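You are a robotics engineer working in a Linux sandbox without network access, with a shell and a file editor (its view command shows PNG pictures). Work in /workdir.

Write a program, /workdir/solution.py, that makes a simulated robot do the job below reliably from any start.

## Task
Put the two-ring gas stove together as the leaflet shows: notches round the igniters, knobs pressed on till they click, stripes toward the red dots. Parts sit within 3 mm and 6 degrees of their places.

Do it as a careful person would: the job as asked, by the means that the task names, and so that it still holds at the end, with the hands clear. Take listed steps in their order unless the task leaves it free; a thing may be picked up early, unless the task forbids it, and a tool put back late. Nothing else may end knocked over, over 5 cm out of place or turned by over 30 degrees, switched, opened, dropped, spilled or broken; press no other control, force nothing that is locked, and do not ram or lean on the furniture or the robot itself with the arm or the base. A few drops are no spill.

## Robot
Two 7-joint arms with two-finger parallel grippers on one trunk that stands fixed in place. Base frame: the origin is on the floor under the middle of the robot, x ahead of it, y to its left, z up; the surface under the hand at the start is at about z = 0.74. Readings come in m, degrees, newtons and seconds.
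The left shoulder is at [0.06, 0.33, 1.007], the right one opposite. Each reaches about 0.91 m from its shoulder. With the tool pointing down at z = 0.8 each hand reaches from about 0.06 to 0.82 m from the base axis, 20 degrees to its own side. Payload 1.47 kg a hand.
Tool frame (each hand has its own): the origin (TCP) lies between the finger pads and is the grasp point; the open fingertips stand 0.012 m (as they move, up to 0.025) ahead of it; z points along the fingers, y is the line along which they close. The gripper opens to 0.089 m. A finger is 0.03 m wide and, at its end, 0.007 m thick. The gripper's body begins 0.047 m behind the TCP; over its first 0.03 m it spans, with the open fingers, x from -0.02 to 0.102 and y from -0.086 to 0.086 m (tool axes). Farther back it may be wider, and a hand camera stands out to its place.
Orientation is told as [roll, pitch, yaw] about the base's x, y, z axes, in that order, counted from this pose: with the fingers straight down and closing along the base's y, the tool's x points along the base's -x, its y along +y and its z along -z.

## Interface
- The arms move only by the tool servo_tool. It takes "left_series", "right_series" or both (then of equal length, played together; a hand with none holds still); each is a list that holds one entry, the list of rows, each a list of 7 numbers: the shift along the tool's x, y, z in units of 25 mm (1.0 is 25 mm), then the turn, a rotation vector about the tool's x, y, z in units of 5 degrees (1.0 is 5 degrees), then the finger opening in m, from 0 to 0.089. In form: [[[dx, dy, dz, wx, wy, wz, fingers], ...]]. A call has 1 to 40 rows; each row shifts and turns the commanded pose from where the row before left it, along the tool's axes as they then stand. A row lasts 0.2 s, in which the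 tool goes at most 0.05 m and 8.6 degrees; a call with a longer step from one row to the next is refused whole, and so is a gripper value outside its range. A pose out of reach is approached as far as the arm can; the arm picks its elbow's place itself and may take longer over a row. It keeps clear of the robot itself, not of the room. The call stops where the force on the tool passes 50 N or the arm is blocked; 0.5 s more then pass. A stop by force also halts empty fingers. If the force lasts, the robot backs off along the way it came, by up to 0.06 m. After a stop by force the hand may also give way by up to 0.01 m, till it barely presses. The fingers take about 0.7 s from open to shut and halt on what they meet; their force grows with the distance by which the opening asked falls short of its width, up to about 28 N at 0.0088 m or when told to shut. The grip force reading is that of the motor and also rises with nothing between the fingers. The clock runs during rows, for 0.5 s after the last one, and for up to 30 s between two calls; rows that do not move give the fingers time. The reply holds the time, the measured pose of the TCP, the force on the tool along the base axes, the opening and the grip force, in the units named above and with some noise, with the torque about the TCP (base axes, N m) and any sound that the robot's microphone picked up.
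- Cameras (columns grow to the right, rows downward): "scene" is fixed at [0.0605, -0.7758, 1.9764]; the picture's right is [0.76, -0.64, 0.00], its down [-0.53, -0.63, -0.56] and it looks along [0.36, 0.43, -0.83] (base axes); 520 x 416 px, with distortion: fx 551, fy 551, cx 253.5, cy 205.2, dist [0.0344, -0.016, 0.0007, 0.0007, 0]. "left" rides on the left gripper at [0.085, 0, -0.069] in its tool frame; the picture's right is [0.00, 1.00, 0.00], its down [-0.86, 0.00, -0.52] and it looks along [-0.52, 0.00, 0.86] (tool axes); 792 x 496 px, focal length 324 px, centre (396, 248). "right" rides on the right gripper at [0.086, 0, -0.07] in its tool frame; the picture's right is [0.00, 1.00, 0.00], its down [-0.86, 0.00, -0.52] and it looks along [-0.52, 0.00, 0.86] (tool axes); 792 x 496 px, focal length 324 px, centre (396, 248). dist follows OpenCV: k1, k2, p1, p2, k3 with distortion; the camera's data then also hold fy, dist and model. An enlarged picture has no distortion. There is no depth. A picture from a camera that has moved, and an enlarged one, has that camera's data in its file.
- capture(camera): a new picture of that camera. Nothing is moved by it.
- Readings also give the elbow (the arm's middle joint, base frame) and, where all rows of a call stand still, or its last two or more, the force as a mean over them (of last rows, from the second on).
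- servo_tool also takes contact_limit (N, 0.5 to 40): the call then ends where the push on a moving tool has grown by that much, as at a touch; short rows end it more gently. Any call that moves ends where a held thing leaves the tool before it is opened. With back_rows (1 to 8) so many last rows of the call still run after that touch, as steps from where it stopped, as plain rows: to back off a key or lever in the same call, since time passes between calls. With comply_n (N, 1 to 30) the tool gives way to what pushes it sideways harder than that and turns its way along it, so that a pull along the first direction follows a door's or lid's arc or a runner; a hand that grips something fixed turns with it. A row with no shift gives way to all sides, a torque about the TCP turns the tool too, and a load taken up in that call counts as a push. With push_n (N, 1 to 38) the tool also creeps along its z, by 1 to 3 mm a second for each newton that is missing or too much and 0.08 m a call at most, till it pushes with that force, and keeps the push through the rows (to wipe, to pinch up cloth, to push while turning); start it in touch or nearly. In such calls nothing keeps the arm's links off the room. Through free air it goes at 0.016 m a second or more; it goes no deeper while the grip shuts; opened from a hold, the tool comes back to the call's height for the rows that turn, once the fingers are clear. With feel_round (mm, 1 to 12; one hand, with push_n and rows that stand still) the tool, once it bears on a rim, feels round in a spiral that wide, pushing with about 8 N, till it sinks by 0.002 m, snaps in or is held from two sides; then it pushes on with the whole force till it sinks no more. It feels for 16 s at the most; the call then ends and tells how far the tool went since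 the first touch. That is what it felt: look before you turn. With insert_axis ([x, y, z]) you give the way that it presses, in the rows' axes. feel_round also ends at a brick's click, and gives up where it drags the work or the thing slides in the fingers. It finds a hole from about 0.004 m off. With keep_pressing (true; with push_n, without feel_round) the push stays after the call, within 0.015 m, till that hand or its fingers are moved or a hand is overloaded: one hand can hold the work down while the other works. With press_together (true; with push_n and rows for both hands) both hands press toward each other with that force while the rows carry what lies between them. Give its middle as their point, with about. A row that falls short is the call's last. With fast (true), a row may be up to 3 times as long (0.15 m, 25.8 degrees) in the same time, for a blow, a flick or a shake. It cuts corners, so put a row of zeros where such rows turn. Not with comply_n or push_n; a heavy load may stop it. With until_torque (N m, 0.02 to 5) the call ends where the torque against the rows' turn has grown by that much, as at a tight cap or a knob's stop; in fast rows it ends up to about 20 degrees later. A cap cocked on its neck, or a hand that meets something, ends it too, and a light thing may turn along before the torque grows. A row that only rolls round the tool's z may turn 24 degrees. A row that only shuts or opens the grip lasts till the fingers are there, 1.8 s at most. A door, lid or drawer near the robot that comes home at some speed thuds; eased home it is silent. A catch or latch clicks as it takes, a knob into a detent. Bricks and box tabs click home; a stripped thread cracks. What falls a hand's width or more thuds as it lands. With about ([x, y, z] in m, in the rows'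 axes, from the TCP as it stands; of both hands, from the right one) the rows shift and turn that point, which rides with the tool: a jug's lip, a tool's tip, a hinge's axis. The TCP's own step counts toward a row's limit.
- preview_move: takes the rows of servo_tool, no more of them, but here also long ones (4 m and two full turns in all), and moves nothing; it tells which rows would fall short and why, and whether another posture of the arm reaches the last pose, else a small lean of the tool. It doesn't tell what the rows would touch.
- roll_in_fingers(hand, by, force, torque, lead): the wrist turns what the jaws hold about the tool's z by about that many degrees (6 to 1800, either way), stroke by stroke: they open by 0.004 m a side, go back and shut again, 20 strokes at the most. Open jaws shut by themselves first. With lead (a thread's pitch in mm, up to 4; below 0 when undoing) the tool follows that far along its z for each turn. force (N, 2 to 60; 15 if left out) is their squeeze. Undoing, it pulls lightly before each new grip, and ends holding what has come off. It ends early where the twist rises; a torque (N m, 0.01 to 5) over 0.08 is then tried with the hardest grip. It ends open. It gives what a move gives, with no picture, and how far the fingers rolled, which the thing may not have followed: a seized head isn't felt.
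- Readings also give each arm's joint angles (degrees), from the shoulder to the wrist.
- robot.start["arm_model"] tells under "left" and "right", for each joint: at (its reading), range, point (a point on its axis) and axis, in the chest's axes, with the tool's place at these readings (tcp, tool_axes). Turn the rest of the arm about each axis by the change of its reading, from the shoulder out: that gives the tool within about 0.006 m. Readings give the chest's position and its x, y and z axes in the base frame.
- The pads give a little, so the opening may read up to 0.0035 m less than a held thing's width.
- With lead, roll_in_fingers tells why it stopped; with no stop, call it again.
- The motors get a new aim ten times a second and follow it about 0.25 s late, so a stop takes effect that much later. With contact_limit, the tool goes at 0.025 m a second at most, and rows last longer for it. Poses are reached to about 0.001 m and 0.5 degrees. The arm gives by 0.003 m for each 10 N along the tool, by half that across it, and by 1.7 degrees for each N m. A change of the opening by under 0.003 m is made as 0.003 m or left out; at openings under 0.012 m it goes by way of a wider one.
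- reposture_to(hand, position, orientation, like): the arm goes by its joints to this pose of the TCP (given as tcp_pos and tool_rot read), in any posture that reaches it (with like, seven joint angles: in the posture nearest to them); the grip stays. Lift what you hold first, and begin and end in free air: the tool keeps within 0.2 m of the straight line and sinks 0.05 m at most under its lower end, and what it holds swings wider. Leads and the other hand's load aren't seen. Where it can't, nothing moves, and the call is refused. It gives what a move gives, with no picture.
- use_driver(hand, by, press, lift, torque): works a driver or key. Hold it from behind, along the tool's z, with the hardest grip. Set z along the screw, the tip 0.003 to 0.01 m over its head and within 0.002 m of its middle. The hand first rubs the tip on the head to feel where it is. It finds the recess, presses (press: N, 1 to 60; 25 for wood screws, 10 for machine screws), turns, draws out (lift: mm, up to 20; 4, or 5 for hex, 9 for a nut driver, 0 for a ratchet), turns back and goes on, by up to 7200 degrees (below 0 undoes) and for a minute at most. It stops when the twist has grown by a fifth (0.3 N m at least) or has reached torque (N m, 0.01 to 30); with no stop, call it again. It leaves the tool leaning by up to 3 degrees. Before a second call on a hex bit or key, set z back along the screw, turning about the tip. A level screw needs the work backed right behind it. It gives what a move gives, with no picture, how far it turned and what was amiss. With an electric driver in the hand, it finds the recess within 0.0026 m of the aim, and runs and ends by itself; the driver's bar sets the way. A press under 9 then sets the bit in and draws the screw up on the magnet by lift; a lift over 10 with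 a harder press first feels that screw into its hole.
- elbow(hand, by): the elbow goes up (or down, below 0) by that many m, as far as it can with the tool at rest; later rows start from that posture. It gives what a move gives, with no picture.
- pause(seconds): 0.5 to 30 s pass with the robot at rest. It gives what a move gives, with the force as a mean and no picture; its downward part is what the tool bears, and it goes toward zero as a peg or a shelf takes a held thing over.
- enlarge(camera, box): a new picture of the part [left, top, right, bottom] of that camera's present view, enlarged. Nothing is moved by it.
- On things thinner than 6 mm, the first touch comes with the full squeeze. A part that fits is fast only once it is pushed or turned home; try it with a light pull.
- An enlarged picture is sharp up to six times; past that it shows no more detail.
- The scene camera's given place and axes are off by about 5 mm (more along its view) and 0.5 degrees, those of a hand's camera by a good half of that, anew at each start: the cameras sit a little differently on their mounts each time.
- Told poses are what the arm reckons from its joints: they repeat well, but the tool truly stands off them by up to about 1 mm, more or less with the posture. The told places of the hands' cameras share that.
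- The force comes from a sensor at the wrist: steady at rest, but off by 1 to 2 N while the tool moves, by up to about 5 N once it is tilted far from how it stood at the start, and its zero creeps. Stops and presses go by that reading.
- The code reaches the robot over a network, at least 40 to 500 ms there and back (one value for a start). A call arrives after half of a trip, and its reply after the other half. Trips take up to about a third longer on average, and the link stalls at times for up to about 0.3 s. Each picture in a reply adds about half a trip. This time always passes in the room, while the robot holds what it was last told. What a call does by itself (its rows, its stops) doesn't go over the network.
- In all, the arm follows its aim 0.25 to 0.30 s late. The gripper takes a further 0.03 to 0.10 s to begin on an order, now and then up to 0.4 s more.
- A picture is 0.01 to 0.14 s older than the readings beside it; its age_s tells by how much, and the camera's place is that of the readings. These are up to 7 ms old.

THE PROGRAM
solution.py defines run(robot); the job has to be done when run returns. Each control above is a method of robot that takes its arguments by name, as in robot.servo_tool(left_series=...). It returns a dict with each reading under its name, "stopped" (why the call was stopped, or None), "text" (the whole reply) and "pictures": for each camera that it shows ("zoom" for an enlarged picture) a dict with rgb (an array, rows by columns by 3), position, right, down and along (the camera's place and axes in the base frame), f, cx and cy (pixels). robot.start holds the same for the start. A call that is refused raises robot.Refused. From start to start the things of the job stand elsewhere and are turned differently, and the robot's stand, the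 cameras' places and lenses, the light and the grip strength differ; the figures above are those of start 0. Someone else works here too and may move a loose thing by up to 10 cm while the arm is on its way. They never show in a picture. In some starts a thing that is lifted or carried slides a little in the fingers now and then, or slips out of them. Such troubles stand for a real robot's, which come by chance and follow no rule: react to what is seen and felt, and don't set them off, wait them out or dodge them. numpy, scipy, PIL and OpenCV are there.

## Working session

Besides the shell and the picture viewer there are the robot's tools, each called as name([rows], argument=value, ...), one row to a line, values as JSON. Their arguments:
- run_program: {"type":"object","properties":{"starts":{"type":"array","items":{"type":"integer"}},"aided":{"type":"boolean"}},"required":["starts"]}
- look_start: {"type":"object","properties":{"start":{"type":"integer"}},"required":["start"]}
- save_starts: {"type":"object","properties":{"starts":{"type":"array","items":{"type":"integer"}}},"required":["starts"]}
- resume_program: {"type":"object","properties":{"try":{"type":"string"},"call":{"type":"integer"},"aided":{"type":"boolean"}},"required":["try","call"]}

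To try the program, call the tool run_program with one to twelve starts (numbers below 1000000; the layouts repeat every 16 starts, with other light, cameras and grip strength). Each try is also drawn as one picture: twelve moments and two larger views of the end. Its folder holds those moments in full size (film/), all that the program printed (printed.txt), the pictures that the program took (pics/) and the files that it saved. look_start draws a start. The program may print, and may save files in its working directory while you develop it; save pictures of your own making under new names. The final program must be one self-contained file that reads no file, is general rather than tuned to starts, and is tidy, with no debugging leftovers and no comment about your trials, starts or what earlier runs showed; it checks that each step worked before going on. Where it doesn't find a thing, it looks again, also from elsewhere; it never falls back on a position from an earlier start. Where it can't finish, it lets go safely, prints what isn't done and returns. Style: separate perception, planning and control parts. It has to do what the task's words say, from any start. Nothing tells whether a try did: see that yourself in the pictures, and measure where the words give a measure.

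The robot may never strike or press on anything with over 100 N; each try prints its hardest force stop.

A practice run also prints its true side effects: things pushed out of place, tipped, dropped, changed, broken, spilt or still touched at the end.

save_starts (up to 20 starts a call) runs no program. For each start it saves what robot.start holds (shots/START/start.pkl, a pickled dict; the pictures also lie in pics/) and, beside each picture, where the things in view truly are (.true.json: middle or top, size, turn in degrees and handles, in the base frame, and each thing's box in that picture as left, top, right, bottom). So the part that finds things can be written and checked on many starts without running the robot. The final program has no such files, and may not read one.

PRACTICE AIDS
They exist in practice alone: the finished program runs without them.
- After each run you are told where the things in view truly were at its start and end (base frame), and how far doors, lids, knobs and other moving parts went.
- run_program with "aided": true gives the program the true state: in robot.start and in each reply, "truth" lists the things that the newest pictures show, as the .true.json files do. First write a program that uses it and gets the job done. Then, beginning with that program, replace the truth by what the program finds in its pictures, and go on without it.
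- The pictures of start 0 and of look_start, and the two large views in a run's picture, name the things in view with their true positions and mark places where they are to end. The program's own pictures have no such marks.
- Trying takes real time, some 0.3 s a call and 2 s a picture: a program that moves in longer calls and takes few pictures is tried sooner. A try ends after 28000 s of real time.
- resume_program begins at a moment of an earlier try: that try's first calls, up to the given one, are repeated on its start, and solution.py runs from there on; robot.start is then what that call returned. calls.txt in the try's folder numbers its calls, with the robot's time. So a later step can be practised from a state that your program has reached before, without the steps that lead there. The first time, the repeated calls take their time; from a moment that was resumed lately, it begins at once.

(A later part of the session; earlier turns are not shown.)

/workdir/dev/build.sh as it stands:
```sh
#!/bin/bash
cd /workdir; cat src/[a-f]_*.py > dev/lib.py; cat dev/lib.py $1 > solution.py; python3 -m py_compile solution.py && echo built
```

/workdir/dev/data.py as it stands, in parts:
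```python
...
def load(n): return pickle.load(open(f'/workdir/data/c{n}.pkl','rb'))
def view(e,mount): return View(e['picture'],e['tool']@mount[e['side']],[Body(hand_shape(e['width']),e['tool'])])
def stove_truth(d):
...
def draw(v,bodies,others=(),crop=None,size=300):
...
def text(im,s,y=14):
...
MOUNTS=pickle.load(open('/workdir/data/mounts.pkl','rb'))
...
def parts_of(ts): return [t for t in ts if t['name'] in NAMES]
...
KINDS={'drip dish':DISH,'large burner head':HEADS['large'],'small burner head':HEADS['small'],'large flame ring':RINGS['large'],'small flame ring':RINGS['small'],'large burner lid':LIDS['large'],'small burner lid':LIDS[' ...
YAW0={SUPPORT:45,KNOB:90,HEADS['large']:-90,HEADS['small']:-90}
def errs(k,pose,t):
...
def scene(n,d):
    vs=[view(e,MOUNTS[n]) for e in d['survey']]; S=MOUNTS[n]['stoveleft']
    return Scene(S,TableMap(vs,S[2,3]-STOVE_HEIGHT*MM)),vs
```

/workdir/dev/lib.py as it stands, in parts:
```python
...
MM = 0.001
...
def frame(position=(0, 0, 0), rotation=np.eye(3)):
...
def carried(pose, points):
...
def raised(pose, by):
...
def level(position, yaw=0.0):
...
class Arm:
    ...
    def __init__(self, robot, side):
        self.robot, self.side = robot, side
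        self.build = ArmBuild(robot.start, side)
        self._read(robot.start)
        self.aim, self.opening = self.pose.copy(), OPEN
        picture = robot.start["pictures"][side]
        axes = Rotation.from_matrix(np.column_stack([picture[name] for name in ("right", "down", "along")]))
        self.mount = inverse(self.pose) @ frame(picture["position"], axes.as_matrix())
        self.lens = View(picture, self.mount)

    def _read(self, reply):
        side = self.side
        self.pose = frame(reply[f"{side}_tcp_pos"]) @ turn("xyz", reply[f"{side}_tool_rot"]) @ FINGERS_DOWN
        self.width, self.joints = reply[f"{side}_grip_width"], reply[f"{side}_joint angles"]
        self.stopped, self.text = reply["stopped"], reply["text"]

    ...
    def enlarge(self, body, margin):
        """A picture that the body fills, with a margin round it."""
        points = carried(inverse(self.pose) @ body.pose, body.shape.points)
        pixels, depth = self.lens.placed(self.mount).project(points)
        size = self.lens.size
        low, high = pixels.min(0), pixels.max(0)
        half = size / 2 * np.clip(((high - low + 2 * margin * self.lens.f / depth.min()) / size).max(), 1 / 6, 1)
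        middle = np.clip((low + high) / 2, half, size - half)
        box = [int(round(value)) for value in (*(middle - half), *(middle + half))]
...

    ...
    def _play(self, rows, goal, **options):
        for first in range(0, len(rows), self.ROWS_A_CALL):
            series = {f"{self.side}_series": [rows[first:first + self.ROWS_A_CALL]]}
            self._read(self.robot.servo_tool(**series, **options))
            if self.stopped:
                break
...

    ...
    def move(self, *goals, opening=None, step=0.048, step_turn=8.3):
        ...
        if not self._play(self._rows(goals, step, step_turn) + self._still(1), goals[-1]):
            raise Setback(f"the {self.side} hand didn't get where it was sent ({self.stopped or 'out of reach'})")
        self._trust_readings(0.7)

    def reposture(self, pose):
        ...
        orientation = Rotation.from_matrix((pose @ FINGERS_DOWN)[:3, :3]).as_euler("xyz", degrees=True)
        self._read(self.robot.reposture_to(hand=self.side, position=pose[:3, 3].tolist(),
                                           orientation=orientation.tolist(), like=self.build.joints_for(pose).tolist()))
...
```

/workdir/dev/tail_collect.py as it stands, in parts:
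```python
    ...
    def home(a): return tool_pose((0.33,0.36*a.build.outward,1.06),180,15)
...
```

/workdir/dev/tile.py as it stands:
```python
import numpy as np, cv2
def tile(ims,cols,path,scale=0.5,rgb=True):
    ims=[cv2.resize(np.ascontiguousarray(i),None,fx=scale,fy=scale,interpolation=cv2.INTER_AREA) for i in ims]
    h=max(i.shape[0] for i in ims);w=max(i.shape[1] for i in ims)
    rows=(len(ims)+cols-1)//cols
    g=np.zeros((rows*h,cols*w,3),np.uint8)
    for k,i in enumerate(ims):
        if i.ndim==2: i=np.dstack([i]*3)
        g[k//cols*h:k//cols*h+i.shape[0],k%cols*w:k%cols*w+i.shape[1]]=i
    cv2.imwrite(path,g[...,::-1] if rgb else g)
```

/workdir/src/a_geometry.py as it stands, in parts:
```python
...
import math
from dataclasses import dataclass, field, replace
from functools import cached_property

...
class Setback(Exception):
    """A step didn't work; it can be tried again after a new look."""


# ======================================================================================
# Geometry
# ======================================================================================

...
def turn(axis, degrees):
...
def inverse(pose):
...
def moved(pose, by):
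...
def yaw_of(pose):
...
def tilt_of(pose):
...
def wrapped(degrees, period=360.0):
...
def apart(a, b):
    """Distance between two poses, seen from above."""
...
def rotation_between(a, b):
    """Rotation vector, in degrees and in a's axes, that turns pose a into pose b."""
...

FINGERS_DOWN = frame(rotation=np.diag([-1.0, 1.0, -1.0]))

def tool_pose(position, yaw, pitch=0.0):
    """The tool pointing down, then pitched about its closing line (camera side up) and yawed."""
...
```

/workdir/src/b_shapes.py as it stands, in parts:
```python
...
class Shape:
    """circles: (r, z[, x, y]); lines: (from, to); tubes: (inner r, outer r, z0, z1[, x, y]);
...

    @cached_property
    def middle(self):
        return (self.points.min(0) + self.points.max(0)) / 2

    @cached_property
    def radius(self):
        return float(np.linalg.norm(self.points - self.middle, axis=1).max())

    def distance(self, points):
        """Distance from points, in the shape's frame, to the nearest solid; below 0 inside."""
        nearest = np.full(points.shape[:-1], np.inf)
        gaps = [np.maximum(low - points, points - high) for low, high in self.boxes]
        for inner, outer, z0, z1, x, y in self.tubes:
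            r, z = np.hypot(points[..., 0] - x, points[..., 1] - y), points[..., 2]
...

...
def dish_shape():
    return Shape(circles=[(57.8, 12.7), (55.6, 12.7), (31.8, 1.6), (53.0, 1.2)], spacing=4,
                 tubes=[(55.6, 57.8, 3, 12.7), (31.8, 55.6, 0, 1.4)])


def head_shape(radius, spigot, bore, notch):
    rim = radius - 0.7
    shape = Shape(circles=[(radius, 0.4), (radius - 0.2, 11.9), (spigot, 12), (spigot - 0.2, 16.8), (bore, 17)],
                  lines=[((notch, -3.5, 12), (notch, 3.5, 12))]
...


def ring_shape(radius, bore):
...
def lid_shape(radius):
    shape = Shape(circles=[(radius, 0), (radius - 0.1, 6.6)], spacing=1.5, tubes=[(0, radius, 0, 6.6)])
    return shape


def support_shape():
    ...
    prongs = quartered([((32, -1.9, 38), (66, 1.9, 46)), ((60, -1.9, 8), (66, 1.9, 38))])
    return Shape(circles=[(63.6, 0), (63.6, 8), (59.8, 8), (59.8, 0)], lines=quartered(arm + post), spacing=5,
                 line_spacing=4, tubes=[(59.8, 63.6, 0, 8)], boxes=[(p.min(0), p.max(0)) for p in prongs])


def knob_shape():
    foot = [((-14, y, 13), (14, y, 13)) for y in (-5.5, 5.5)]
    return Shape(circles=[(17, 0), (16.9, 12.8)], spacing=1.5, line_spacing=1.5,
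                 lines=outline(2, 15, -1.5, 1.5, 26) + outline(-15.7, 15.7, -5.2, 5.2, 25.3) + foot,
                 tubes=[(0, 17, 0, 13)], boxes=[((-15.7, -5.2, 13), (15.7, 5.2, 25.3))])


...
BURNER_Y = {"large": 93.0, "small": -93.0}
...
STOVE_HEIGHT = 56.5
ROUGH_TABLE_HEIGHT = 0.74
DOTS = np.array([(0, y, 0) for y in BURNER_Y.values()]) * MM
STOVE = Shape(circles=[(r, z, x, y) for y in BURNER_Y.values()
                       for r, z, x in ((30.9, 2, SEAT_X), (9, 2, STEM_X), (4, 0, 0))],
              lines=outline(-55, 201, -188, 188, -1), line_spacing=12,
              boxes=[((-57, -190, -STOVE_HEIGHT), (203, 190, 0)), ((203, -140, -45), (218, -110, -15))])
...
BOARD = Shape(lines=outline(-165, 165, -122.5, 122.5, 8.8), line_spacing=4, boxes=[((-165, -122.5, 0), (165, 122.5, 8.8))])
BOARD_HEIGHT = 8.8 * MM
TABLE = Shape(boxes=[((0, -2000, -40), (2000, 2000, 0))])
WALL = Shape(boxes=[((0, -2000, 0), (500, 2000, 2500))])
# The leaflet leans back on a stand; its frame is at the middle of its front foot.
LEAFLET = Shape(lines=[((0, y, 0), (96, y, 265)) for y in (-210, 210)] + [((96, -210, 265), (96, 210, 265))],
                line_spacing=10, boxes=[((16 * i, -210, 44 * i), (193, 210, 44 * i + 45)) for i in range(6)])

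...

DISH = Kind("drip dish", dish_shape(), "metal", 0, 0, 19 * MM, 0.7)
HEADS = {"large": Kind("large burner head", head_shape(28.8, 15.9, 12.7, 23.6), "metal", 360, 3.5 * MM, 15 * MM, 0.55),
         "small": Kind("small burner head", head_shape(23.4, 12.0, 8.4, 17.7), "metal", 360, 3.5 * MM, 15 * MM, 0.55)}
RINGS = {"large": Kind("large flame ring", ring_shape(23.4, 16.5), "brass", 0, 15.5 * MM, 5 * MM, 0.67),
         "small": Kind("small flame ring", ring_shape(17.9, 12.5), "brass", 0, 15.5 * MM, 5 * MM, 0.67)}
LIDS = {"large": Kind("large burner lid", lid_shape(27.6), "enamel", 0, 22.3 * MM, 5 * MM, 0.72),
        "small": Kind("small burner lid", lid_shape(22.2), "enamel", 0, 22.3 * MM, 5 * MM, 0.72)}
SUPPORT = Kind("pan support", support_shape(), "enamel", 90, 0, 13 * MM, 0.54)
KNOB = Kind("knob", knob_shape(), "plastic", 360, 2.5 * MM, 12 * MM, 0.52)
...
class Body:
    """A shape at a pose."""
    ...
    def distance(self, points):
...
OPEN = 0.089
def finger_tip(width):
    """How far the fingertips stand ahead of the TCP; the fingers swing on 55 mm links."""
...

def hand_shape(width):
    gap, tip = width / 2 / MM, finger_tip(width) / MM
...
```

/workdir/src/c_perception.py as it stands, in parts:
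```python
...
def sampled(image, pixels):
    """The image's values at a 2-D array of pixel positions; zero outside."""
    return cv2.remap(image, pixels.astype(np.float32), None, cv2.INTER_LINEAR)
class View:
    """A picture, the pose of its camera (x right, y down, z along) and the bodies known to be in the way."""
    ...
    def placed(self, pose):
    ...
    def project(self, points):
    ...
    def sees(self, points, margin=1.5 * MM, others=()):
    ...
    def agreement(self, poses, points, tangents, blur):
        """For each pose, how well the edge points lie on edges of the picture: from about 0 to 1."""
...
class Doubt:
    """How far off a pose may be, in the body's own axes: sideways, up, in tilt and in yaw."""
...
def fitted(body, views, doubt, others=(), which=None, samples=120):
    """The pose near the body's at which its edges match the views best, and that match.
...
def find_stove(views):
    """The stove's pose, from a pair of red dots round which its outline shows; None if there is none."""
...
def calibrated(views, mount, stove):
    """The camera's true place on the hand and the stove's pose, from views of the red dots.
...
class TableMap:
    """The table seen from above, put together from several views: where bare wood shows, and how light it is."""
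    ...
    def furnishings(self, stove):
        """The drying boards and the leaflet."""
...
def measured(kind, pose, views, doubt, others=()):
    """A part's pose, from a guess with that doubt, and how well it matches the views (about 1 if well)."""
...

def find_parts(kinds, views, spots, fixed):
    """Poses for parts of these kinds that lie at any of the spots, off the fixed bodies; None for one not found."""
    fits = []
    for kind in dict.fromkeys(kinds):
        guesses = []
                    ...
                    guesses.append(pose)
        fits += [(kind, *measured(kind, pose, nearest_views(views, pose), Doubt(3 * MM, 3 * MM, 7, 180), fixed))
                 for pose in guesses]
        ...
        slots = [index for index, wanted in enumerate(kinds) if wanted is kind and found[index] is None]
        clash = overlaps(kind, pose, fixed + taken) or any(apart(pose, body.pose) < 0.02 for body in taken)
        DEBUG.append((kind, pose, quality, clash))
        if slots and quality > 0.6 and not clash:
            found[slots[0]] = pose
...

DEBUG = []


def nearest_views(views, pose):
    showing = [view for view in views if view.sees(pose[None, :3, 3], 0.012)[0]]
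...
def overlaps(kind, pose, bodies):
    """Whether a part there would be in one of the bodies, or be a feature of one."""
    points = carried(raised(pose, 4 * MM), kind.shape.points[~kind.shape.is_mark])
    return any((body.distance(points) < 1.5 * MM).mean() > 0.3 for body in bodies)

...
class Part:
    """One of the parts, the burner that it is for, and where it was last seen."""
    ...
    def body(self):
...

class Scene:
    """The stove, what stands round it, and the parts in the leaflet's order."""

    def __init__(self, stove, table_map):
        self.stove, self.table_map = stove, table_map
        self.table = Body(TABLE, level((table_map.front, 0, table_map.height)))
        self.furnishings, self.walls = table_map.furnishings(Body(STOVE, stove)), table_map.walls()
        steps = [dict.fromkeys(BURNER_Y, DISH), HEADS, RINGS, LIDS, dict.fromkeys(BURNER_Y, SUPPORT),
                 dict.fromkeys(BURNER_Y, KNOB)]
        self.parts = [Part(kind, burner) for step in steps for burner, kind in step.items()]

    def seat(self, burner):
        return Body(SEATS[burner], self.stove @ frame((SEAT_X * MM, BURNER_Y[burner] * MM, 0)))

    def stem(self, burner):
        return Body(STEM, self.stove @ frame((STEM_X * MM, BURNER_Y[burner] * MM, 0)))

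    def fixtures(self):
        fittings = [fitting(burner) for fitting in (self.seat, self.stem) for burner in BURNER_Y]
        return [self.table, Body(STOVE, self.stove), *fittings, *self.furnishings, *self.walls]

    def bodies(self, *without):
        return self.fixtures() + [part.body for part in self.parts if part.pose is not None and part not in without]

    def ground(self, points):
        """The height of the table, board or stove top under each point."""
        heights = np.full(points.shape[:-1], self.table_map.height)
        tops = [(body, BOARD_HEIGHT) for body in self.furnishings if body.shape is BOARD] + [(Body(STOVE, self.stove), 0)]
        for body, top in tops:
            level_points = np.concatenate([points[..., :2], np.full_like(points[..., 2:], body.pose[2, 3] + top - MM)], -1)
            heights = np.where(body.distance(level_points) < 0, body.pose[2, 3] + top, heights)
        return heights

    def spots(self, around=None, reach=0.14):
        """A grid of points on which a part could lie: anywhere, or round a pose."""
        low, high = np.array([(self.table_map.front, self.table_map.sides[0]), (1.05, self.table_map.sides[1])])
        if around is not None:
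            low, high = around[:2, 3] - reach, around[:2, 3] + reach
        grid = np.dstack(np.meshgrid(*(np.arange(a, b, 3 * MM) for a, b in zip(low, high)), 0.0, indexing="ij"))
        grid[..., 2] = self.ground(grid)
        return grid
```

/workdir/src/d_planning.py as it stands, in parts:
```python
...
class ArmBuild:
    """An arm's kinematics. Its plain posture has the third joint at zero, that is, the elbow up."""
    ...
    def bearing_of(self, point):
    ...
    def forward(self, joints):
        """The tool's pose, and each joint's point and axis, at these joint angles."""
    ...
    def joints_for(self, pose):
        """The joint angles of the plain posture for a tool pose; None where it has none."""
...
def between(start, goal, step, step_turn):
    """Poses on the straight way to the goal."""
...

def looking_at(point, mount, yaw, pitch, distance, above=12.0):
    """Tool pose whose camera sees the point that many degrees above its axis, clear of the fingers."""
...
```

```bash
cd /workdir && python3 - <<'E'
p='src/c_perception.py'
s=open(p).read()
s=s.replace('''    points = carried(raised(pose, 4 * MM), kind.shape.points[~kind.shape.is_mark])
    return any((body.distance(points) < 1.5 * MM).mean() > 0.3 for body in bodies)''','''    rounds = kind.shape.points[~kind.shape.is_mark]
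    points = carried(raised(pose, 3 * MM), rounds[rounds[:, 2] > rounds[:, 2].mean()])
    return any((body.distance(points) < 0).mean() > 0.3 for body in bodies)''')
s=s.replace("Whether a part there would be in one of the bodies, or be a feature of one.","Whether a part there would be well inside one of the bodies.")
open(p,'w').write(s)
E
dev/build.sh && export OMP_NUM_THREADS=1 && (python3 dev/t_find.py 16 17 18 19 20 21 22 23 > /tmp/a.txt 2>&1 & python3 dev/t_find.py 24 25 26 27 28 29 30 31 > /tmp/b.txt 2>&1; wait; cat /tmp/a.txt /tmp/b.txt | grep -v "lid err" | cut -c1-150)
```

```text
built
16 23s 
   [1.03 1.02 1.08 1.   0.96 0.99 1.02 0.96 0.92 0.91 1.14 1.05] false [(0.54, 'drip dish'), (0.53, 'large burner head'), (0.53, 'large burner head')]
17 21s  
   [0.98 0.93 1.01 1.   1.03 1.04 1.01 0.96 1.   0.99 1.06 1.03] false [(0.53, 'large burner head'), (0.51, 'small burner lid'), (0.49, 'large burner 
18 21s  
   [1.03 0.98 1.04 1.01 1.   1.04 0.99 0.99 1.02 0.99 1.15 1.08] false [(0.56, 'large burner head'), (0.54, 'large burner head'), (0.46, 'small burner
19 22s 
   [1.04 0.81 1.06 0.86 1.02 0.86 1.04 0.92 1.03 0.99 1.12 0.97] false [(0.67, 'large burner lid'), (0.52, 'large burner head'), (0.52, 'large burner 
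20 23s 
   MISSING knob 
   [1.03 0.9  0.98 1.04 0.92 0.97 0.98 0.98 1.05 1.   0.96] false [(0.58, 'large burner head'), (0.38, 'small burner head'), (0.37, 'small burner lid'
21 24s 
   knob err [ -1.38  -2.13 -10.25   5.49  -0.24] tilt 0 score 0.89 
   [1.04 0.87 1.05 1.02 1.03 0.99 1.   1.06 1.01 0.94 0.92 0.89] false [(0.67, 'large burner lid'), (0.65, 'large burner lid'), (0.62, 'large burner h
22 20s  
   [0.97 0.95 1.03 0.93 0.96 0.82 0.97 0.97 1.06 1.01 1.07 0.82] false [(0.67, 'large burner lid'), (0.53, 'large burner head'), (0.53, 'large burner 
23 20s 
   knob err [  1.1    0.47  -5.41  -8.15 177.45] tilt 20 score 0.68 
   [0.97 0.93 0.93 1.02 0.93 1.03 0.94 1.05 0.97 0.96 1.1  0.68] false [(0.73, 'large burner lid'), (0.53, 'large burner head'), (0.51, 'small burner 
24 22s 
   pan support err [ 3.34  1.05 -5.64 -0.46  0.47] tilt 5 score 0.91 
   [1.03 0.9  0.94 1.1  1.02 0.99 0.98 1.01 1.02 0.91 1.04 1.04] false [(0.64, 'large burner lid'), (0.62, 'large burner head'), (0.56, 'small burner 
25 24s 
   knob err [   0.81   -1.08    2.77   11.12 -174.03] tilt 0 score 1.01 
   [0.97 0.94 0.92 0.87 1.   0.99 1.01 0.93 1.03 1.   1.01 0.99] false [(0.66, 'large burner lid'), (0.65, 'large burner head'), (0.64, 'large burner 
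26 23s 
   knob err [-0.65  0.64  2.79 15.79 -0.75] tilt 0 score 1.10 
   [1.03 0.85 0.95 0.93 1.05 1.04 1.08 0.99 1.   0.9  1.1  0.85] false [(0.72, 'large burner lid'), (0.72, 'large burner lid'), (0.62, 'large burner h
27 23s  
   [1.02 0.96 0.96 0.98 1.04 1.02 1.04 0.98 1.03 0.93 1.02 0.96] false [(0.71, 'large burner lid'), (0.57, 'large burner head'), (0.53, 'drip dish')] 
28 23s 
   knob err [  2.84   1.55  -6.15 -15.56  20.45] tilt 25 score 0.71 
   [1.01 0.95 1.02 1.03 1.05 0.99 1.05 1.01 1.04 1.02 1.03 0.71] false [(0.61, 'large burner head'), (0.61, 'large burner head'), (0.44, 'large burner
29 23s 
   knob err [-0.72  0.46 -3.41  9.87  9.55] tilt 0 score 0.77 
   [1.02 0.94 1.06 0.96 1.1  0.99 1.02 0.91 1.01 1.01 1.18 0.77] false [(0.57, 'large burner head'), (0.57, 'large burner head'), (0.45, 'large burner
30 23s 
   drip dish err [-0.55  2.38 -3.55  1.56  0.  ] tilt 0 score 0.91
   knob err [-0.37  0.17 -4.68 11.95 -7.52] tilt 0 score 0.80 
   [0.99 0.91 1.02 1.03 1.07 0.94 1.   0.96 1.07 1.   1.   0.8 ] false [(0.59, 'large burner head'), (0.58, 'large burner head'), (0.48, 'large burner
31 20s  
   [0.99 0.9  0.9  0.95 0.99 0.84 0.91 0.98 0.99 0.99 1.03 0.83] false [(0.67, 'large burner lid'), (0.59, 'knob'), (0.53, 'large burner head')] 77
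```

```bash
cd /workdir && cat > dev/t_close.py <<'E'
import sys; sys.path.insert(0,'dev')
from data import *
sel=sys.argv[1]; ims=[]; R={}
rng=np.random.default_rng(1)
for n in range(16,32):
    d=load(n)
    for c in d['close']:
        t=c['t']; k=KINDS[t['name']]
        if not any(s in k.name for s in sel.split(',')): continue
        now=[x for x in c['wide']['truth'] if x['name']==t['name']]
        if not now: continue
        t=min(now,key=lambda x:math.dist(x['centre'],t['centre']))
        A,B=view(c['A'],MOUNTS[n]),view(c['B'],MOUNTS[n])
        g=frame(np.array(t['centre'])-[0,0,k.shape.points[:,2].max()/2]+rng.normal(0,1.5e-3,3))
        t0=time.time(); p,s=measured(k,g,[A],Doubt(3*MM,3*MM,10,180)); t1=time.time()
        q,s2=measured(k,p,[A,B],Doubt(2*MM,3*MM,8,180 if k.period else 0)); t2=time.time()
        e1,e2=errs(k,p,t),errs(k,q,t); R.setdefault(k.name,[]).append(np.r_[e1,s,e2,s2,t1-t0,t2-t1])
        if np.abs(e2[:3]).max()>1.6 or abs(e2[3])>2 or abs(e2[4])>2 or s2<0.7 or s<0.7: print(n,k.name,'tilt',t['tilt'],e1,round(s,2),e2,round(s2,2))
        b=Body(k.shape,q); ims.append([text(draw(v,[b],crop=b,size=300),f"{n} t{t['tilt']} {s2:.2f} {e2[3]:.1f}") for v in (A,B)])
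for k,r in R.items(): r=np.array(r); print(k,len(r),'\n mean',r.mean(0),'\n  std',r.std(0))
pickle.dump(ims,open(f'/tmp/ims_{sel[:4]}.pkl','wb'))
E
export OMP_NUM_THREADS=1; (python3 dev/t_close.py knob,lid > /tmp/a.txt 2>&1 & python3 dev/t_close.py dish,head,ring,support > /tmp/b.txt 2>&1; wait; cat /tmp/a.txt /tmp/b.txt)
```

```text
16 large burner lid tilt 0 [1.12 1.16 3.13 1.35 0.  ] 1.2 [0.98 1.2  2.92 1.39 0.  ] 1.03
18 small burner lid tilt 0 [-1.95 -0.67  1.99  3.47  0.  ] 1.21 [-1.71 -0.52 -2.04  4.43  0.  ] 0.99
18 large burner lid tilt 0 [1.18 0.02 3.32 1.85 0.  ] 1.2 [ 1.29 -0.15  2.19  1.31  0.  ] 1.07
20 knob tilt 0 [ 0.14 -0.24  1.8   0.99  0.3 ] 1.65 [-0.14 -0.56  0.31  2.5   0.18] 1.43
23 small burner lid tilt 0 [ 0.99 -0.6   2.34  0.29  0.  ] 1.21 [ 1.02 -0.56  1.63  0.58  0.  ] 1.2
26 small burner lid tilt 0 [0.13 0.45 2.52 1.17 0.  ] 1.21 [0.12 0.45 0.92 2.67 0.  ] 1.1
27 large burner lid tilt 0 [-0.39 -0.12  3.82  2.23  0.  ] 1.21 [-0.32 -0.09  2.05  0.18  0.  ] 1.09
knob 11 
 mean [ 0.04  0.13  0.45  0.5  -0.27  1.59 -0.01  0.06 -0.09  0.63 -0.16  1.46  0.18  0.24] 
  std [0.53 0.43 0.93 0.64 0.59 0.08 0.44 0.45 0.58 0.89 0.46 0.07 0.03 0.03]
large burner lid 5 
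 mean [0.25 0.42 2.71 0.96 0.   1.17 0.29 0.37 1.81 0.73 0.   1.04 0.09 0.12] 
  std [0.74 0.49 0.95 2.08 0.   0.05 0.7  0.5  0.77 0.67 0.   0.05 0.01 0.01]
small burner lid 4 
 mean [-0.2  -0.35  1.7  -2.58  0.    1.2  -0.25 -0.29  0.33  1.54  0.    1.11  0.09  0.12] 
  std [1.08 0.46 1.03 7.42 0.   0.02 0.99 0.43 1.4  2.22 0.   0.08 0.01 0.01]
16 pan support tilt 0 [ 0.12  1.3   1.96  0.09 -0.08] 1.09 [ 0.17  1.14  1.66  0.1  -0.1 ] 1.01
19 large flame ring tilt 0 [-0.55  0.61  0.81  6.42  0.  ] 1.24 [-0.57  0.28 -1.89  1.69  0.  ] 1.04
24 large burner head tilt 0 [ 0.27 -0.83 -0.97  0.11  0.14] 1.57 [ 0.48 -0.93 -1.71  0.81  0.1 ] 1.42
24 pan support tilt 5 [ 0.56 -1.94  0.16  0.54  0.41] 1.13 [ 0.75 -1.69 -0.02  0.61  0.38] 0.95
24 drip dish tilt 7 [ 1.73 -0.38  0.4  -0.88  0.  ] 1.15 [ 1.89 -0.36 -0.31 -0.26  0.  ] 1.04
28 drip dish tilt 0 [-0.6  -0.37  1.49  0.48  0.  ] 1.15 [-0.18 -0.7   0.91  2.23  0.  ] 0.87
29 pan support tilt 6 [ 0.24 -0.6   2.28 -0.48  0.15] 1.13 [ 0.45 -0.62  1.86 -0.34  0.12] 1.03
29 small flame ring tilt 0 [ 0.35 -0.06  3.04  2.89  0.  ] 1.25 [0.36 0.29 1.7  0.38 0.  ] 1.18
pan support 21 
 mean [-0.14 -0.21  1.14 -0.08  0.03  1.11  0.14 -0.12  0.61  0.12  0.06  0.95  0.2   0.31] 
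  std [0.61 0.71 0.64 0.33 0.3  0.05 0.54 0.67 0.72 0.5  0.26 0.09 0.02 0.02]
small flame ring 5 
 mean [ 0.02 -0.17  2.32  2.88  0.    1.29  0.33  0.07  0.39  0.82  0.    1.12  0.1   0.12] 
  std [0.43 0.41 0.46 1.29 0.   0.02 0.32 0.39 0.74 0.25 0.   0.09 0.01 0.01]
drip dish 16 
 mean [-0.17 -0.16  1.13 -0.1   0.    1.13 -0.05 -0.22  0.69  0.24  0.    1.01  0.14  0.19] 
  std [0.65 0.48 0.5  0.52 0.   0.02 0.63 0.5  0.46 0.89 0.   0.08 0.01 0.01]
large burner head 6 
 mean [-0.06  0.13  0.46  0.57 -0.13  1.58  0.03  0.06  0.05  0.67  0.    1.34  0.14  0.2 ] 
  std [0.83 0.78 1.02 0.33 0.35 0.01 0.75 0.69 0.88 0.34 0.29 0.12 0.01 0.01]
large flame ring 8 
 mean [-0.27  0.67  1.66  4.75  0.    1.25 -0.26  0.45 -0.3   1.02  0.    1.14  0.11  0.15] 
  std [0.51 0.55 0.5  1.59 0.   0.04 0.55 0.58 0.86 0.41 0.   0.06 0.01 0.02]
small burner head 2 
 mean [-0.95 -0.6  -0.13  3.2  -0.34  1.46 -0.84 -0.8  -0.46  0.86 -0.17  1.32  0.13  0.18] 
  std [0.52 0.16 0.49 0.85 0.28 0.06 0.58 0.36 0.69 0.15 0.16 0.04 0.01 0.  ]
```

```bash
cd /workdir && cat > dev/tune.py <<'E'
import sys; sys.path.insert(0,'dev')
from data import *
import inspect,lib
def circles_of(shape):
    P=shape.points[~shape.is_mark]; key=np.round(np.c_[np.hypot(P[:,0],P[:,1]),P[:,2]]/MM,2)
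    u,c=np.unique(key,axis=0,return_counts=True); return [tuple(x) for x,k in zip(u,c) if k>10]
def tune(name,shape,samples,show=True):
    """samples: (view, pose, others) with z and tilt taken as true"""
    fits=[]
    for v,p,others in samples:
        q,s=fitted(Body(shape,p),[v],Doubt(0.8*MM,0,0,0),others); fits.append((v,q,others))
    out=[]
    for r,z in circles_of(shape):
        drs=np.arange(-1.2,1.21,0.05); dzs=np.arange(-2.5,2.51,0.1); tot=np.zeros((len(drs),len(dzs))); n=0
        idx=np.flatnonzero((np.abs(np.hypot(*shape.points[:,:2].T)/MM-r)<0.01)&(np.abs(shape.points[:,2]/MM-z)<0.01))
        for v,q,others in fits:
            m=idx[v.sees(carried(q,shape.points[idx]),others=(Body(shape,q),*others))]
            if len(m)<8: continue
            poses=np.array([q@frame((0,0,dz*MM)) for dz in dzs])
            for i,dr in enumerate(drs): tot[i]+=v.agreement(poses,shape.points[m]*[1+dr/r,1+dr/r,1],shape.tangents[m],0.2*MM)*len(m)
            n+=len(m)
        if not n: continue
        tot/=n; i,j=np.unravel_index(tot.argmax(),tot.shape); j0=len(dzs)//2
        print(f'  {name} ({r},{z}) now {tot[len(drs)//2,j0]:.2f} best ({r+drs[i]:.2f},{z+dzs[j]:.1f}) {tot[i,j]:.2f}; same z: {r+drs[tot[:,j0].argmax()]:.2f} {tot[:,j0].max():.2f} n={n}')
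if __name__=='__main__':
    S={}
    for n in range(16,32):
        d=load(n)
        for c in d['close']:
            t=c['t']; k=KINDS[t['name']]
            now=[x for x in c['wide']['truth'] if x['name']==t['name']]
            if not now: continue
            t=min(now,key=lambda x:math.dist(x['centre'],t['centre']))
            if t['tilt']>0: continue
            z=MOUNTS[n]['stove'+c['A']['side']][2,3]-STOVE_HEIGHT*MM+(BOARD_HEIGHT if t['foot_top_z'][0]>0.745 else 0)
            p=level([*t['centre'][:2],z],t['yaw']+YAW0.get(k,0))
            S.setdefault(k,[]).extend((view(c[x],MOUNTS[n]),p,()) for x in 'AB')
    for k,s in S.items(): print(k.name,len(s)); tune('',k.shape,s)
E
python3 dev/tune.py; python3 - <<'E'
import sys; sys.path.insert(0,'dev')
from data import *
a=pickle.load(open('/tmp/ims_knob.pkl','rb')); b=pickle.load(open('/tmp/ims_dish.pkl','rb'))
pick=[a[i] for i in (0,1,2,7,9,11)]+[b[i] for i in (0,2,3,4,5,7,12,14,15)]
tile([i for p in pick for i in p],6,'/tmp/t.png',1)
E
```

```text
pan support 4
   (59.8,0.0) now 0.44 best (59.80,1.5) 0.59; same z: 60.20 0.56 n=250
   (59.8,8.0) now 0.34 best (60.40,10.5) 0.51; same z: 61.00 0.46 n=281
   (63.6,0.0) now 0.54 best (63.30,2.5) 0.56; same z: 63.60 0.54 n=43
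   (63.6,8.0) now 0.52 best (63.80,8.8) 0.71; same z: 64.00 0.67 n=290
small flame ring 10
   (12.5,1.0) now 0.62 best (12.65,0.9) 0.67; same z: 12.60 0.67 n=290
   (12.5,10.0) now 0.74 best (12.60,10.0) 0.82; same z: 12.60 0.82 n=390
   (13.5,11.0) now 0.70 best (12.60,10.0) 0.83; same z: 13.55 0.72 n=420
   (17.9,0.0) now 0.60 best (17.95,-0.2) 0.68; same z: 18.00 0.67 n=136
   (17.9,11.0) now 0.62 best (18.05,11.0) 0.81; same z: 18.05 0.81 n=560
knob 16
   (16.9,12.8) now 0.68 best (16.95,12.3) 0.72; same z: 16.80 0.69 n=1017
   (17.0,0.0) now 0.60 best (16.90,-0.1) 0.62; same z: 16.90 0.62 n=279
large burner lid 8
   (27.5,6.6) now 0.47 best (27.75,7.0) 0.71; same z: 27.75 0.67 n=920
   (27.6,0.0) now 0.66 best (27.55,-0.5) 0.70; same z: 27.70 0.69 n=201
drip dish 18
   (31.8,1.6) now 0.66 best (31.90,2.2) 0.71; same z: 31.95 0.68 n=882
   (53.0,1.2) now 0.52 best (53.00,2.4) 0.67; same z: 53.25 0.58 n=1494
   (55.6,12.7) now 0.43 best (55.85,13.3) 0.68; same z: 55.95 0.63 n=1566
   (57.8,12.7) now 0.45 best (58.05,13.2) 0.69; same z: 58.15 0.65 n=1620
small burner lid 6
   (22.1,6.6) now 0.57 best (22.25,6.9) 0.79; same z: 22.30 0.76 n=552
   (22.2,0.0) now 0.65 best (22.20,-0.5) 0.73; same z: 22.30 0.72 n=127
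large burner head 12
   (12.7,17.0) now 0.73 best (12.75,17.0) 0.74; same z: 12.75 0.74 n=372
   (15.7,16.8) now 0.74 best (15.95,16.5) 0.80; same z: 16.00 0.79 n=468
   (15.9,12.0) now 0.65 best (15.85,12.2) 0.69; same z: 15.75 0.69 n=135
   (28.6,11.9) now 0.66 best (28.50,12.3) 0.70; same z: 28.55 0.66 n=816
   (28.8,0.4) now 0.39 best (28.95,0.5) 0.45; same z: 28.95 0.44 n=183
large flame ring 16
   (16.5,1.0) now 0.58 best (17.35,-0.3) 0.70; same z: 16.60 0.62 n=620
   (16.5,10.0) now 0.74 best (16.65,9.9) 0.81; same z: 16.65 0.81 n=816
   (17.5,11.0) now 0.73 best (16.65,9.9) 0.81; same z: 17.55 0.74 n=864
   (23.4,0.0) now 0.65 best (23.45,-0.1) 0.67; same z: 23.50 0.67 n=270
   (23.4,11.0) now 0.66 best (23.55,11.0) 0.81; same z: 23.55 0.81 n=1168
small burner head 4
   (8.4,17.0) now 0.52 best (8.70,16.9) 0.72; same z: 8.70 0.72 n=84
   (11.8,16.8) now 0.80 best (11.65,17.3) 0.86; same z: 11.70 0.81 n=116
   (12.0,12.0) now 0.71 best (11.90,12.3) 0.79; same z: 11.80 0.78 n=64
   (23.2,11.9) now 0.73 best (23.05,12.2) 0.78; same z: 23.10 0.76 n=220
   (23.4,0.4) now 0.47 best (23.45,0.1) 0.51; same z: 23.55 0.51 n=51
```

View /tmp/t.png

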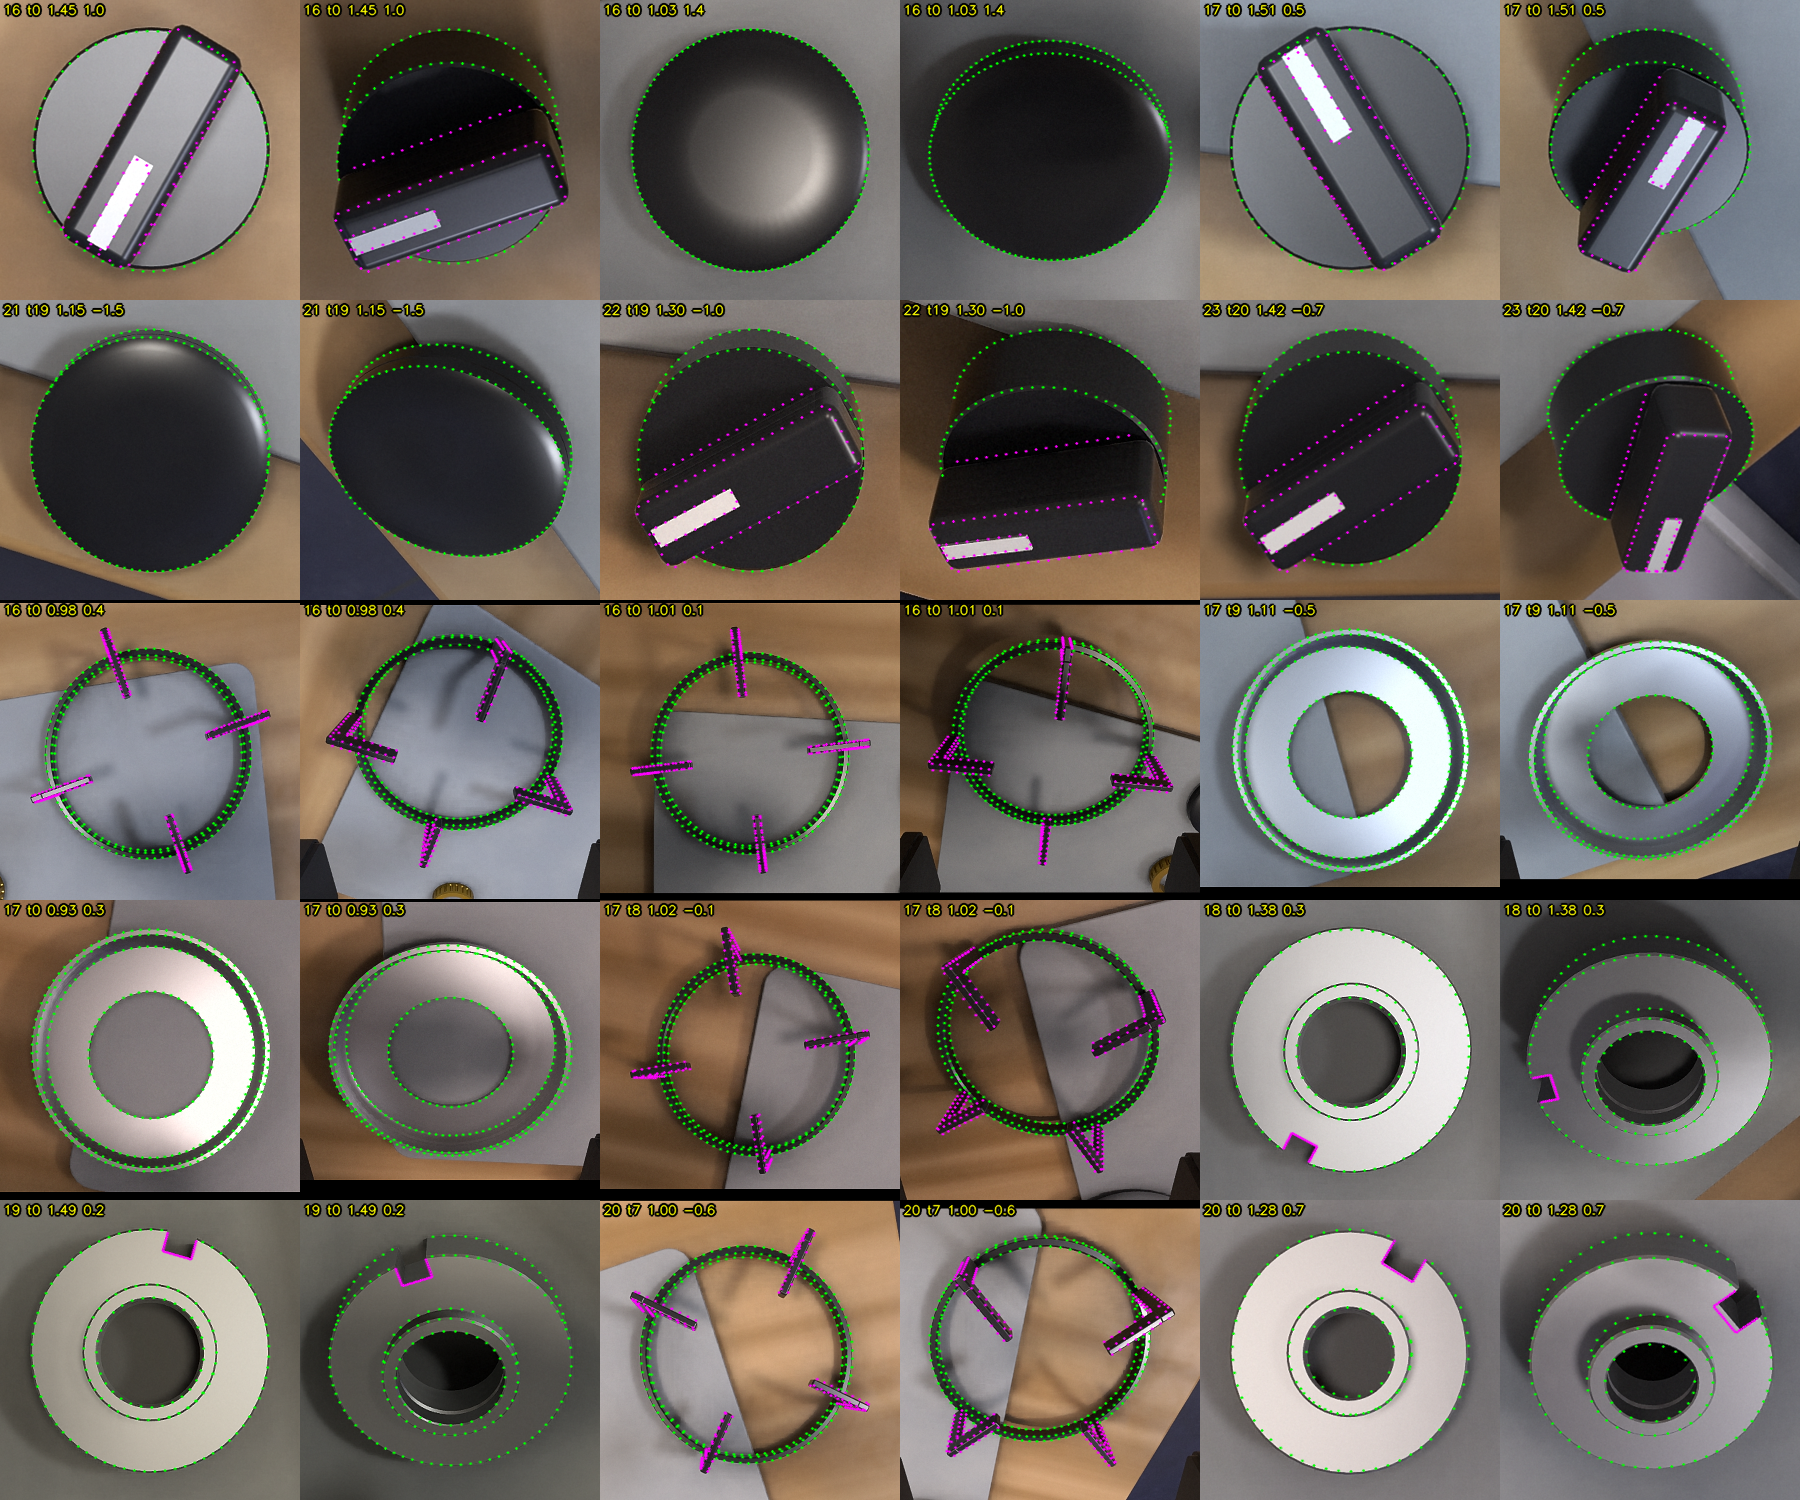

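```bash
cd /workdir && python3 - <<'E'
p='src/b_shapes.py'
s=open(p).read()
s=s.replace('''Shape(circles=[(57.8, 12.7), (55.6, 12.7), (31.8, 1.6), (53.0, 1.2)], spacing=4,
                 tubes=[(55.6, 57.8, 3, 12.7), (31.8, 55.6, 0, 1.4)])''','''Shape(circles=[(58, 13), (55.85, 13), (31.9, 2), (53, 2)], spacing=4,
                 tubes=[(55.85, 58, 3, 13), (31.9, 55.85, 0, 2)])''')
s=s.replace("(radius - 0.2, 11.9), (spigot, 12), (spigot - 0.2, 16.8)","(radius - 0.25, 12), (spigot - 0.1, 12), (spigot - 0.1, 16.7)")
s=s.replace('''    shape = Shape(circles=[(radius, 0), (radius - 0.1, 6.6)], spacing=1.5, tubes=[(0, radius, 0, 6.6)])
    return shape''','''    return Shape(circles=[(radius, 0), (radius, 6.8)], spacing=1.5, tubes=[(0, radius, 0, 6.8)])''')
s=s.replace("[(63.6, 0), (63.6, 8), (59.8, 8), (59.8, 0)]","[(63.9, 0), (63.9, 8), (60.1, 8), (60.1, 0)]").replace("(59.8, 63.6, 0, 8)","(60.1, 63.9, 0, 8)")
s=s.replace("[(17, 0), (16.9, 12.8)]","[(16.9, 0), (16.9, 12.5)]").replace("(0, 17, 0, 13)","(0, 16.9, 0, 12.6)").replace("(-15.7, -5.2, 13), (15.7","(-15.7, -5.2, 12.6), (15.7")
s=s.replace("12.0, 8.4, 17.7","11.9, 8.7, 17.7").replace("ring_shape(23.4, 16.5)","ring_shape(23.55, 16.6)").replace("ring_shape(17.9, 12.5)","ring_shape(18, 12.6)").replace("lid_shape(27.6)","lid_shape(27.7)").replace("lid_shape(22.2)","lid_shape(22.28)")
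s=s.replace('"metal", 0, 0, 19 * MM','"metal", 0, 0, 4 * MM')
s=s.replace('''    @cached_property
    def middle(self):
        return (self.points.min(0) + self.points.max(0)) / 2

    @cached_property
    def radius(self):
        return float(np.linalg.norm(self.points - self.middle, axis=1).max())
''','''    @cached_property
    def probes(self):
        """The points that are tested against other solids."""
        return np.vstack([self.points, *(list(itertools.product(*box.T)) for box in self.boxes)])

    @cached_property
    def middle(self):
        return (self.probes.min(0) + self.probes.max(0)) / 2

    @cached_property
    def radius(self):
        return float(np.linalg.norm(self.probes - self.middle, axis=1).max())
''')
a=s.index("def hand_shape(width):")
s=s[:a]+'''def finger_boxes(width):
    gap, tip = width / 2 / MM, finger_tip(width) / MM
    finger = [((-15, gap, tip - 45), (15, gap + 7, tip)), ((-9, gap + 7, tip - 50), (9, gap + 14, tip - 8)),
              ((-18, gap, -47), (18, gap + 36, tip - 42))]
    return finger + [((low[0], -high[1], low[2]), (high[0], -low[1], high[2])) for low, high in finger]


@lru_cache
def hand_shape(width):
    """Fingers, links, camera, body and wrist; all but the fingers with some room to spare."""
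    span = max(width / 2 / MM + 46, 62)
    boxes = [((-24, -span, -85), (24, span, -44)), ((50, -28, -150), (112, 28, -43)),
             ((-65, -65, -150), (60, 65, -80))]
    return Shape(circles=[(120, -200), (120, -320)], spacing=25, boxes=finger_boxes(width) + boxes,
                 tubes=[(0, 65, -200, -150), (0, 120, -320, -200)])


'''
s=s.replace("((0, -2000, 0), (500, 2000, 2500))","((-10, -2000, 0), (500, 2000, 2500))")
s=s.replace("((16 * i, -210, 44 * i), (193, 210, 44 * i + 45))","((16 * i - 6, -216, 44 * i), (193, 216, 44 * i + 50))")
s=s.replace("((0, y, 0), (96, y, 265)) for y in (-210, 210)] + [((96, -210, 265), (96, 210, 265))]","((-6, y, 0), (90, y, 270)) for y in (-216, 216)] + [((90, -216, 270), (90, 216, 270))]")
open(p,'w').write(s)
p='src/a_geometry.py'
s=open(p).read()
s=s.replace("import cached_property","import cached_property, lru_cache").replace("import dataclass, field, replace","import dataclass, replace")
open(p,'w').write(s)

p='src/c_perception.py'
s=open(p).read()
a=s.index("def find_parts"); b=s.index("DEBUG = []")
t=s[a:b].replace("        DEBUG.append((kind, pose, quality, clash))\n","").replace('''        clash = overlaps(kind, pose, fixed + taken) or any(apart(pose, body.pose) < 0.02 for body in taken)
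''','''        rivals = taken + [body for body in fixed if body.shape is kind.shape]
        clash = overlaps(kind, pose, fixed + taken) or any(apart(pose, body.pose) < 0.02 for body in rivals)
''').replace("Doubt(3 * MM, 3 * MM, 7, 180), fixed))","Doubt(3 * MM, 3 * MM, 7, 180), standing))").replace("    fits = []\n","    fits, standing = [], [body for body in fixed if body.shape not in (TABLE, BOARD)]\n")
s=s[:a]+t+s[b+len("DEBUG = []\n\n\n"):]
a=s.index("class Scene:"); b=s.index("    def seat(self")
s=s[:a]+'''class Scene:
    """The stove, what stands round it, and the parts in the leaflet's order."""

    def __init__(self):
        self.stove = self.table_map = self.table = None
        self.furnishings, self.walls = [], []
        steps = [dict.fromkeys(BURNER_Y, DISH), HEADS, RINGS, LIDS, dict.fromkeys(BURNER_Y, SUPPORT),
                 dict.fromkeys(BURNER_Y, KNOB)]
        self.parts = [Part(kind, burner) for step in steps for burner, kind in step.items()]

    def map_table(self, stove, views):
        """Take the stove's pose, which the parts on it share, and find what stands round it."""
        for part in self.parts:
            if part.done:
                part.pose = stove @ inverse(self.stove) @ part.pose
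        self.stove, self.table_map = stove, TableMap(views, stove[2, 3] - STOVE_HEIGHT * MM)
        self.table = Body(TABLE, level((self.table_map.front, 0, self.table_map.height)))
        self.furnishings, self.walls = self.table_map.furnishings(Body(STOVE, stove)), self.table_map.walls()

    def find_loose_parts(self, views):
        """Find the parts that aren't in place yet. Of two alike, each burner gets the one on its side."""
        loose = [part for part in self.parts if not part.done]
        poses = find_parts([part.kind for part in loose], views, self.spots(), self.bodies(*loose))
        for part, pose in zip(loose, poses):
            part.pose = pose
        for a, b in itertools.combinations([part for part in loose if part.pose is not None], 2):
            if a.kind is b.kind and (a.pose - b.pose)[:2, 3] @ (self.place(a) - self.place(b))[:2, 3] < 0:
                a.pose, b.pose = b.pose, a.pose

    def refresh(self, view):
        """Check the loose parts that a view shows, and look nearby for any that has gone.
        Returns those that it doesn't show any more."""
        gone = []
        for part in self.parts:
            if not part.done and part.pose is not None and nearest_views([view], part.pose):
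                if measured(part.kind, part.pose, [view], Doubt(2 * MM, 3 * MM, 5, 10))[1] < 0.75:
                    gone.append(part)
        for part in list(gone):
            pose = find_parts([part.kind], [view], self.spots(part.pose), self.bodies(*gone))[0]
            if pose is not None:
                part.pose = pose
                gone.remove(part)
        return gone

    def settled(self, pose):
        """The pose, made level and put on the ground if it is nearly so."""
        height = self.ground(pose[:3, 3])
        if tilt_of(pose) < 3.5 and abs(pose[2, 3] - height) < 2.5 * MM:
            return level((*pose[:2, 3], (2 * height + pose[2, 3]) / 3), yaw_of(pose))
        return pose

    def place(self, part):
        """Where a part belongs: a head's notch to the front, a stripe to the back, prongs on the diagonals."""
        fitting = self.stem(part.burner) if part.kind is KNOB else self.seat(part.burner)
        yaw = 180 if part.kind in HEADS.values() else 45 if part.kind is SUPPORT else 0
        return fitting.pose @ level((0, 0, part.kind.seat), yaw)

    def guide(self, part):
        """The body that centres a part in its place, and that body's height over the stove's top."""
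        below = {RINGS[part.burner]: HEADS[part.burner], LIDS[part.burner]: RINGS[part.burner], SUPPORT: DISH}
        for other in self.parts:
            if other.kind is below.get(part.kind) and other.burner == part.burner:
                return other.body, other.kind.seat
        return self.stem(part.burner) if part.kind is KNOB else self.seat(part.burner), 0.0

'''+s[b:]
s=s.replace('''    def fixtures(self):
''','''    def fixtures(self):
        if self.stove is None:
            return []
''')
s=s.replace('''    def ground(self, points):''','''    def near(self, body, *without):
        """The parts and fittings that may hide some of a body."""
        return [other for other in self.bodies(*without) if len(other.shape.tubes)
                and other.shape is not body.shape and apart(other.pose, body.pose) < 0.12]

    def ground(self, points):''')
open(p,'w').write(s)

p='src/d_planning.py'
s=open(p).read()
a=s.index("def looking_at")
s=s[:a]+'''def gap(body, obstacles, enough=0.03):
    """The least distance from a body to the obstacles, up to what is enough."""
    probes, middle, least = carried(body.pose, body.shape.probes), carried(body.pose, body.shape.middle), enough
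    for other in obstacles:
        if other.distance(middle) < body.shape.radius + least:
            least = min(least, other.distance(probes).min())
            if len(other.shape.points):
                least = min(least, body.distance(carried(other.pose, other.shape.points)).min())
    return least


def room(tool, width, obstacles, load=None):
    """The gap round the hand at a tool pose, and round the load (a body in the tool's frame) that it holds."""
    moving = [Body(hand_shape(round(width, 3)), tool)] + ([Body(load.shape, tool @ load.pose)] if load else [])
    return min(gap(body, obstacles) for body in moving)


# ---- ways through the air

TRAVEL_HEIGHT, TRAVEL_ROOM, ELBOW_RADIUS = 0.96, 0.015, 0.15


def home_pose(build):
    return tool_pose((0.33, 0.36 * build.outward, 1.06), 180, 15)


def aloft(build, pose):
    """A pose at travel height over this one, drawn in as far as the arm needs."""
    inward = (build.shoulder - pose[:3, 3]) * (1, 1, 0) / math.dist(build.shoulder[:2], pose[:2, 3])
    options = (moved(raised(pose, max(0, TRAVEL_HEIGHT - pose[2, 3])), inward * by) for by in (0, 0.03, 0.06, 0.1))
    return next((option for option in options if build.joints_for(option) is not None), pose)


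def route(build, joints, start, goal, width, obstacles, load):
    """The poses through which an arm that moves by its joints gets to the goal without touching anything."""
    if build.joints_for(goal) is None:
        raise Setback("a pose is out of reach")
    walls = [body for body in obstacles if body.shape is WALL]

    def is_clear(first, last):
        if last is None:
            return False
        steps = [build.forward(angles) for angles in np.linspace(first, last, 6 + int(np.abs(last - first).max() / 6))]
        rooms = [room(tool, width, obstacles, load) for tool, _, _ in steps]
        elbows = [wall.distance(points[3]) - ELBOW_RADIUS for _, points, _ in steps for wall in walls]
        return (min(rooms) > min(TRAVEL_ROOM, rooms[0] - 2 * MM, rooms[-1] - 2 * MM)
                and min(elbows, default=0) >= min([0, *elbows[:len(walls)]]))

    up, over = aloft(build, start), aloft(build, goal)
    inner = tool_pose((0.45, (start[1, 3] + goal[1, 3]) / 2, 1.03), 180, 10)
    for poses in ([goal], [over, goal], [up, goal], [up, over, goal], [up, inner, over, goal]):
        postures = [np.array(joints)] + [build.joints_for(pose) for pose in poses]
        if all(is_clear(first, last) for first, last in zip(postures, postures[1:])):
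            return poses
    raise Setback("there is no clear way for the arm")


# ---- where to look from

def looking_at(point, mount, yaw, pitch, distance, above=12.0):
    """Tool pose whose camera sees the point that many degrees above its axis, clear of the fingers."""
    camera = tool_pose((0, 0, 0), yaw, pitch) @ mount @ turn("x", above)
    return tool_pose(point - carried(camera, (0, 0, distance)), yaw, pitch)


def survey_poses(build, mount, round_number):
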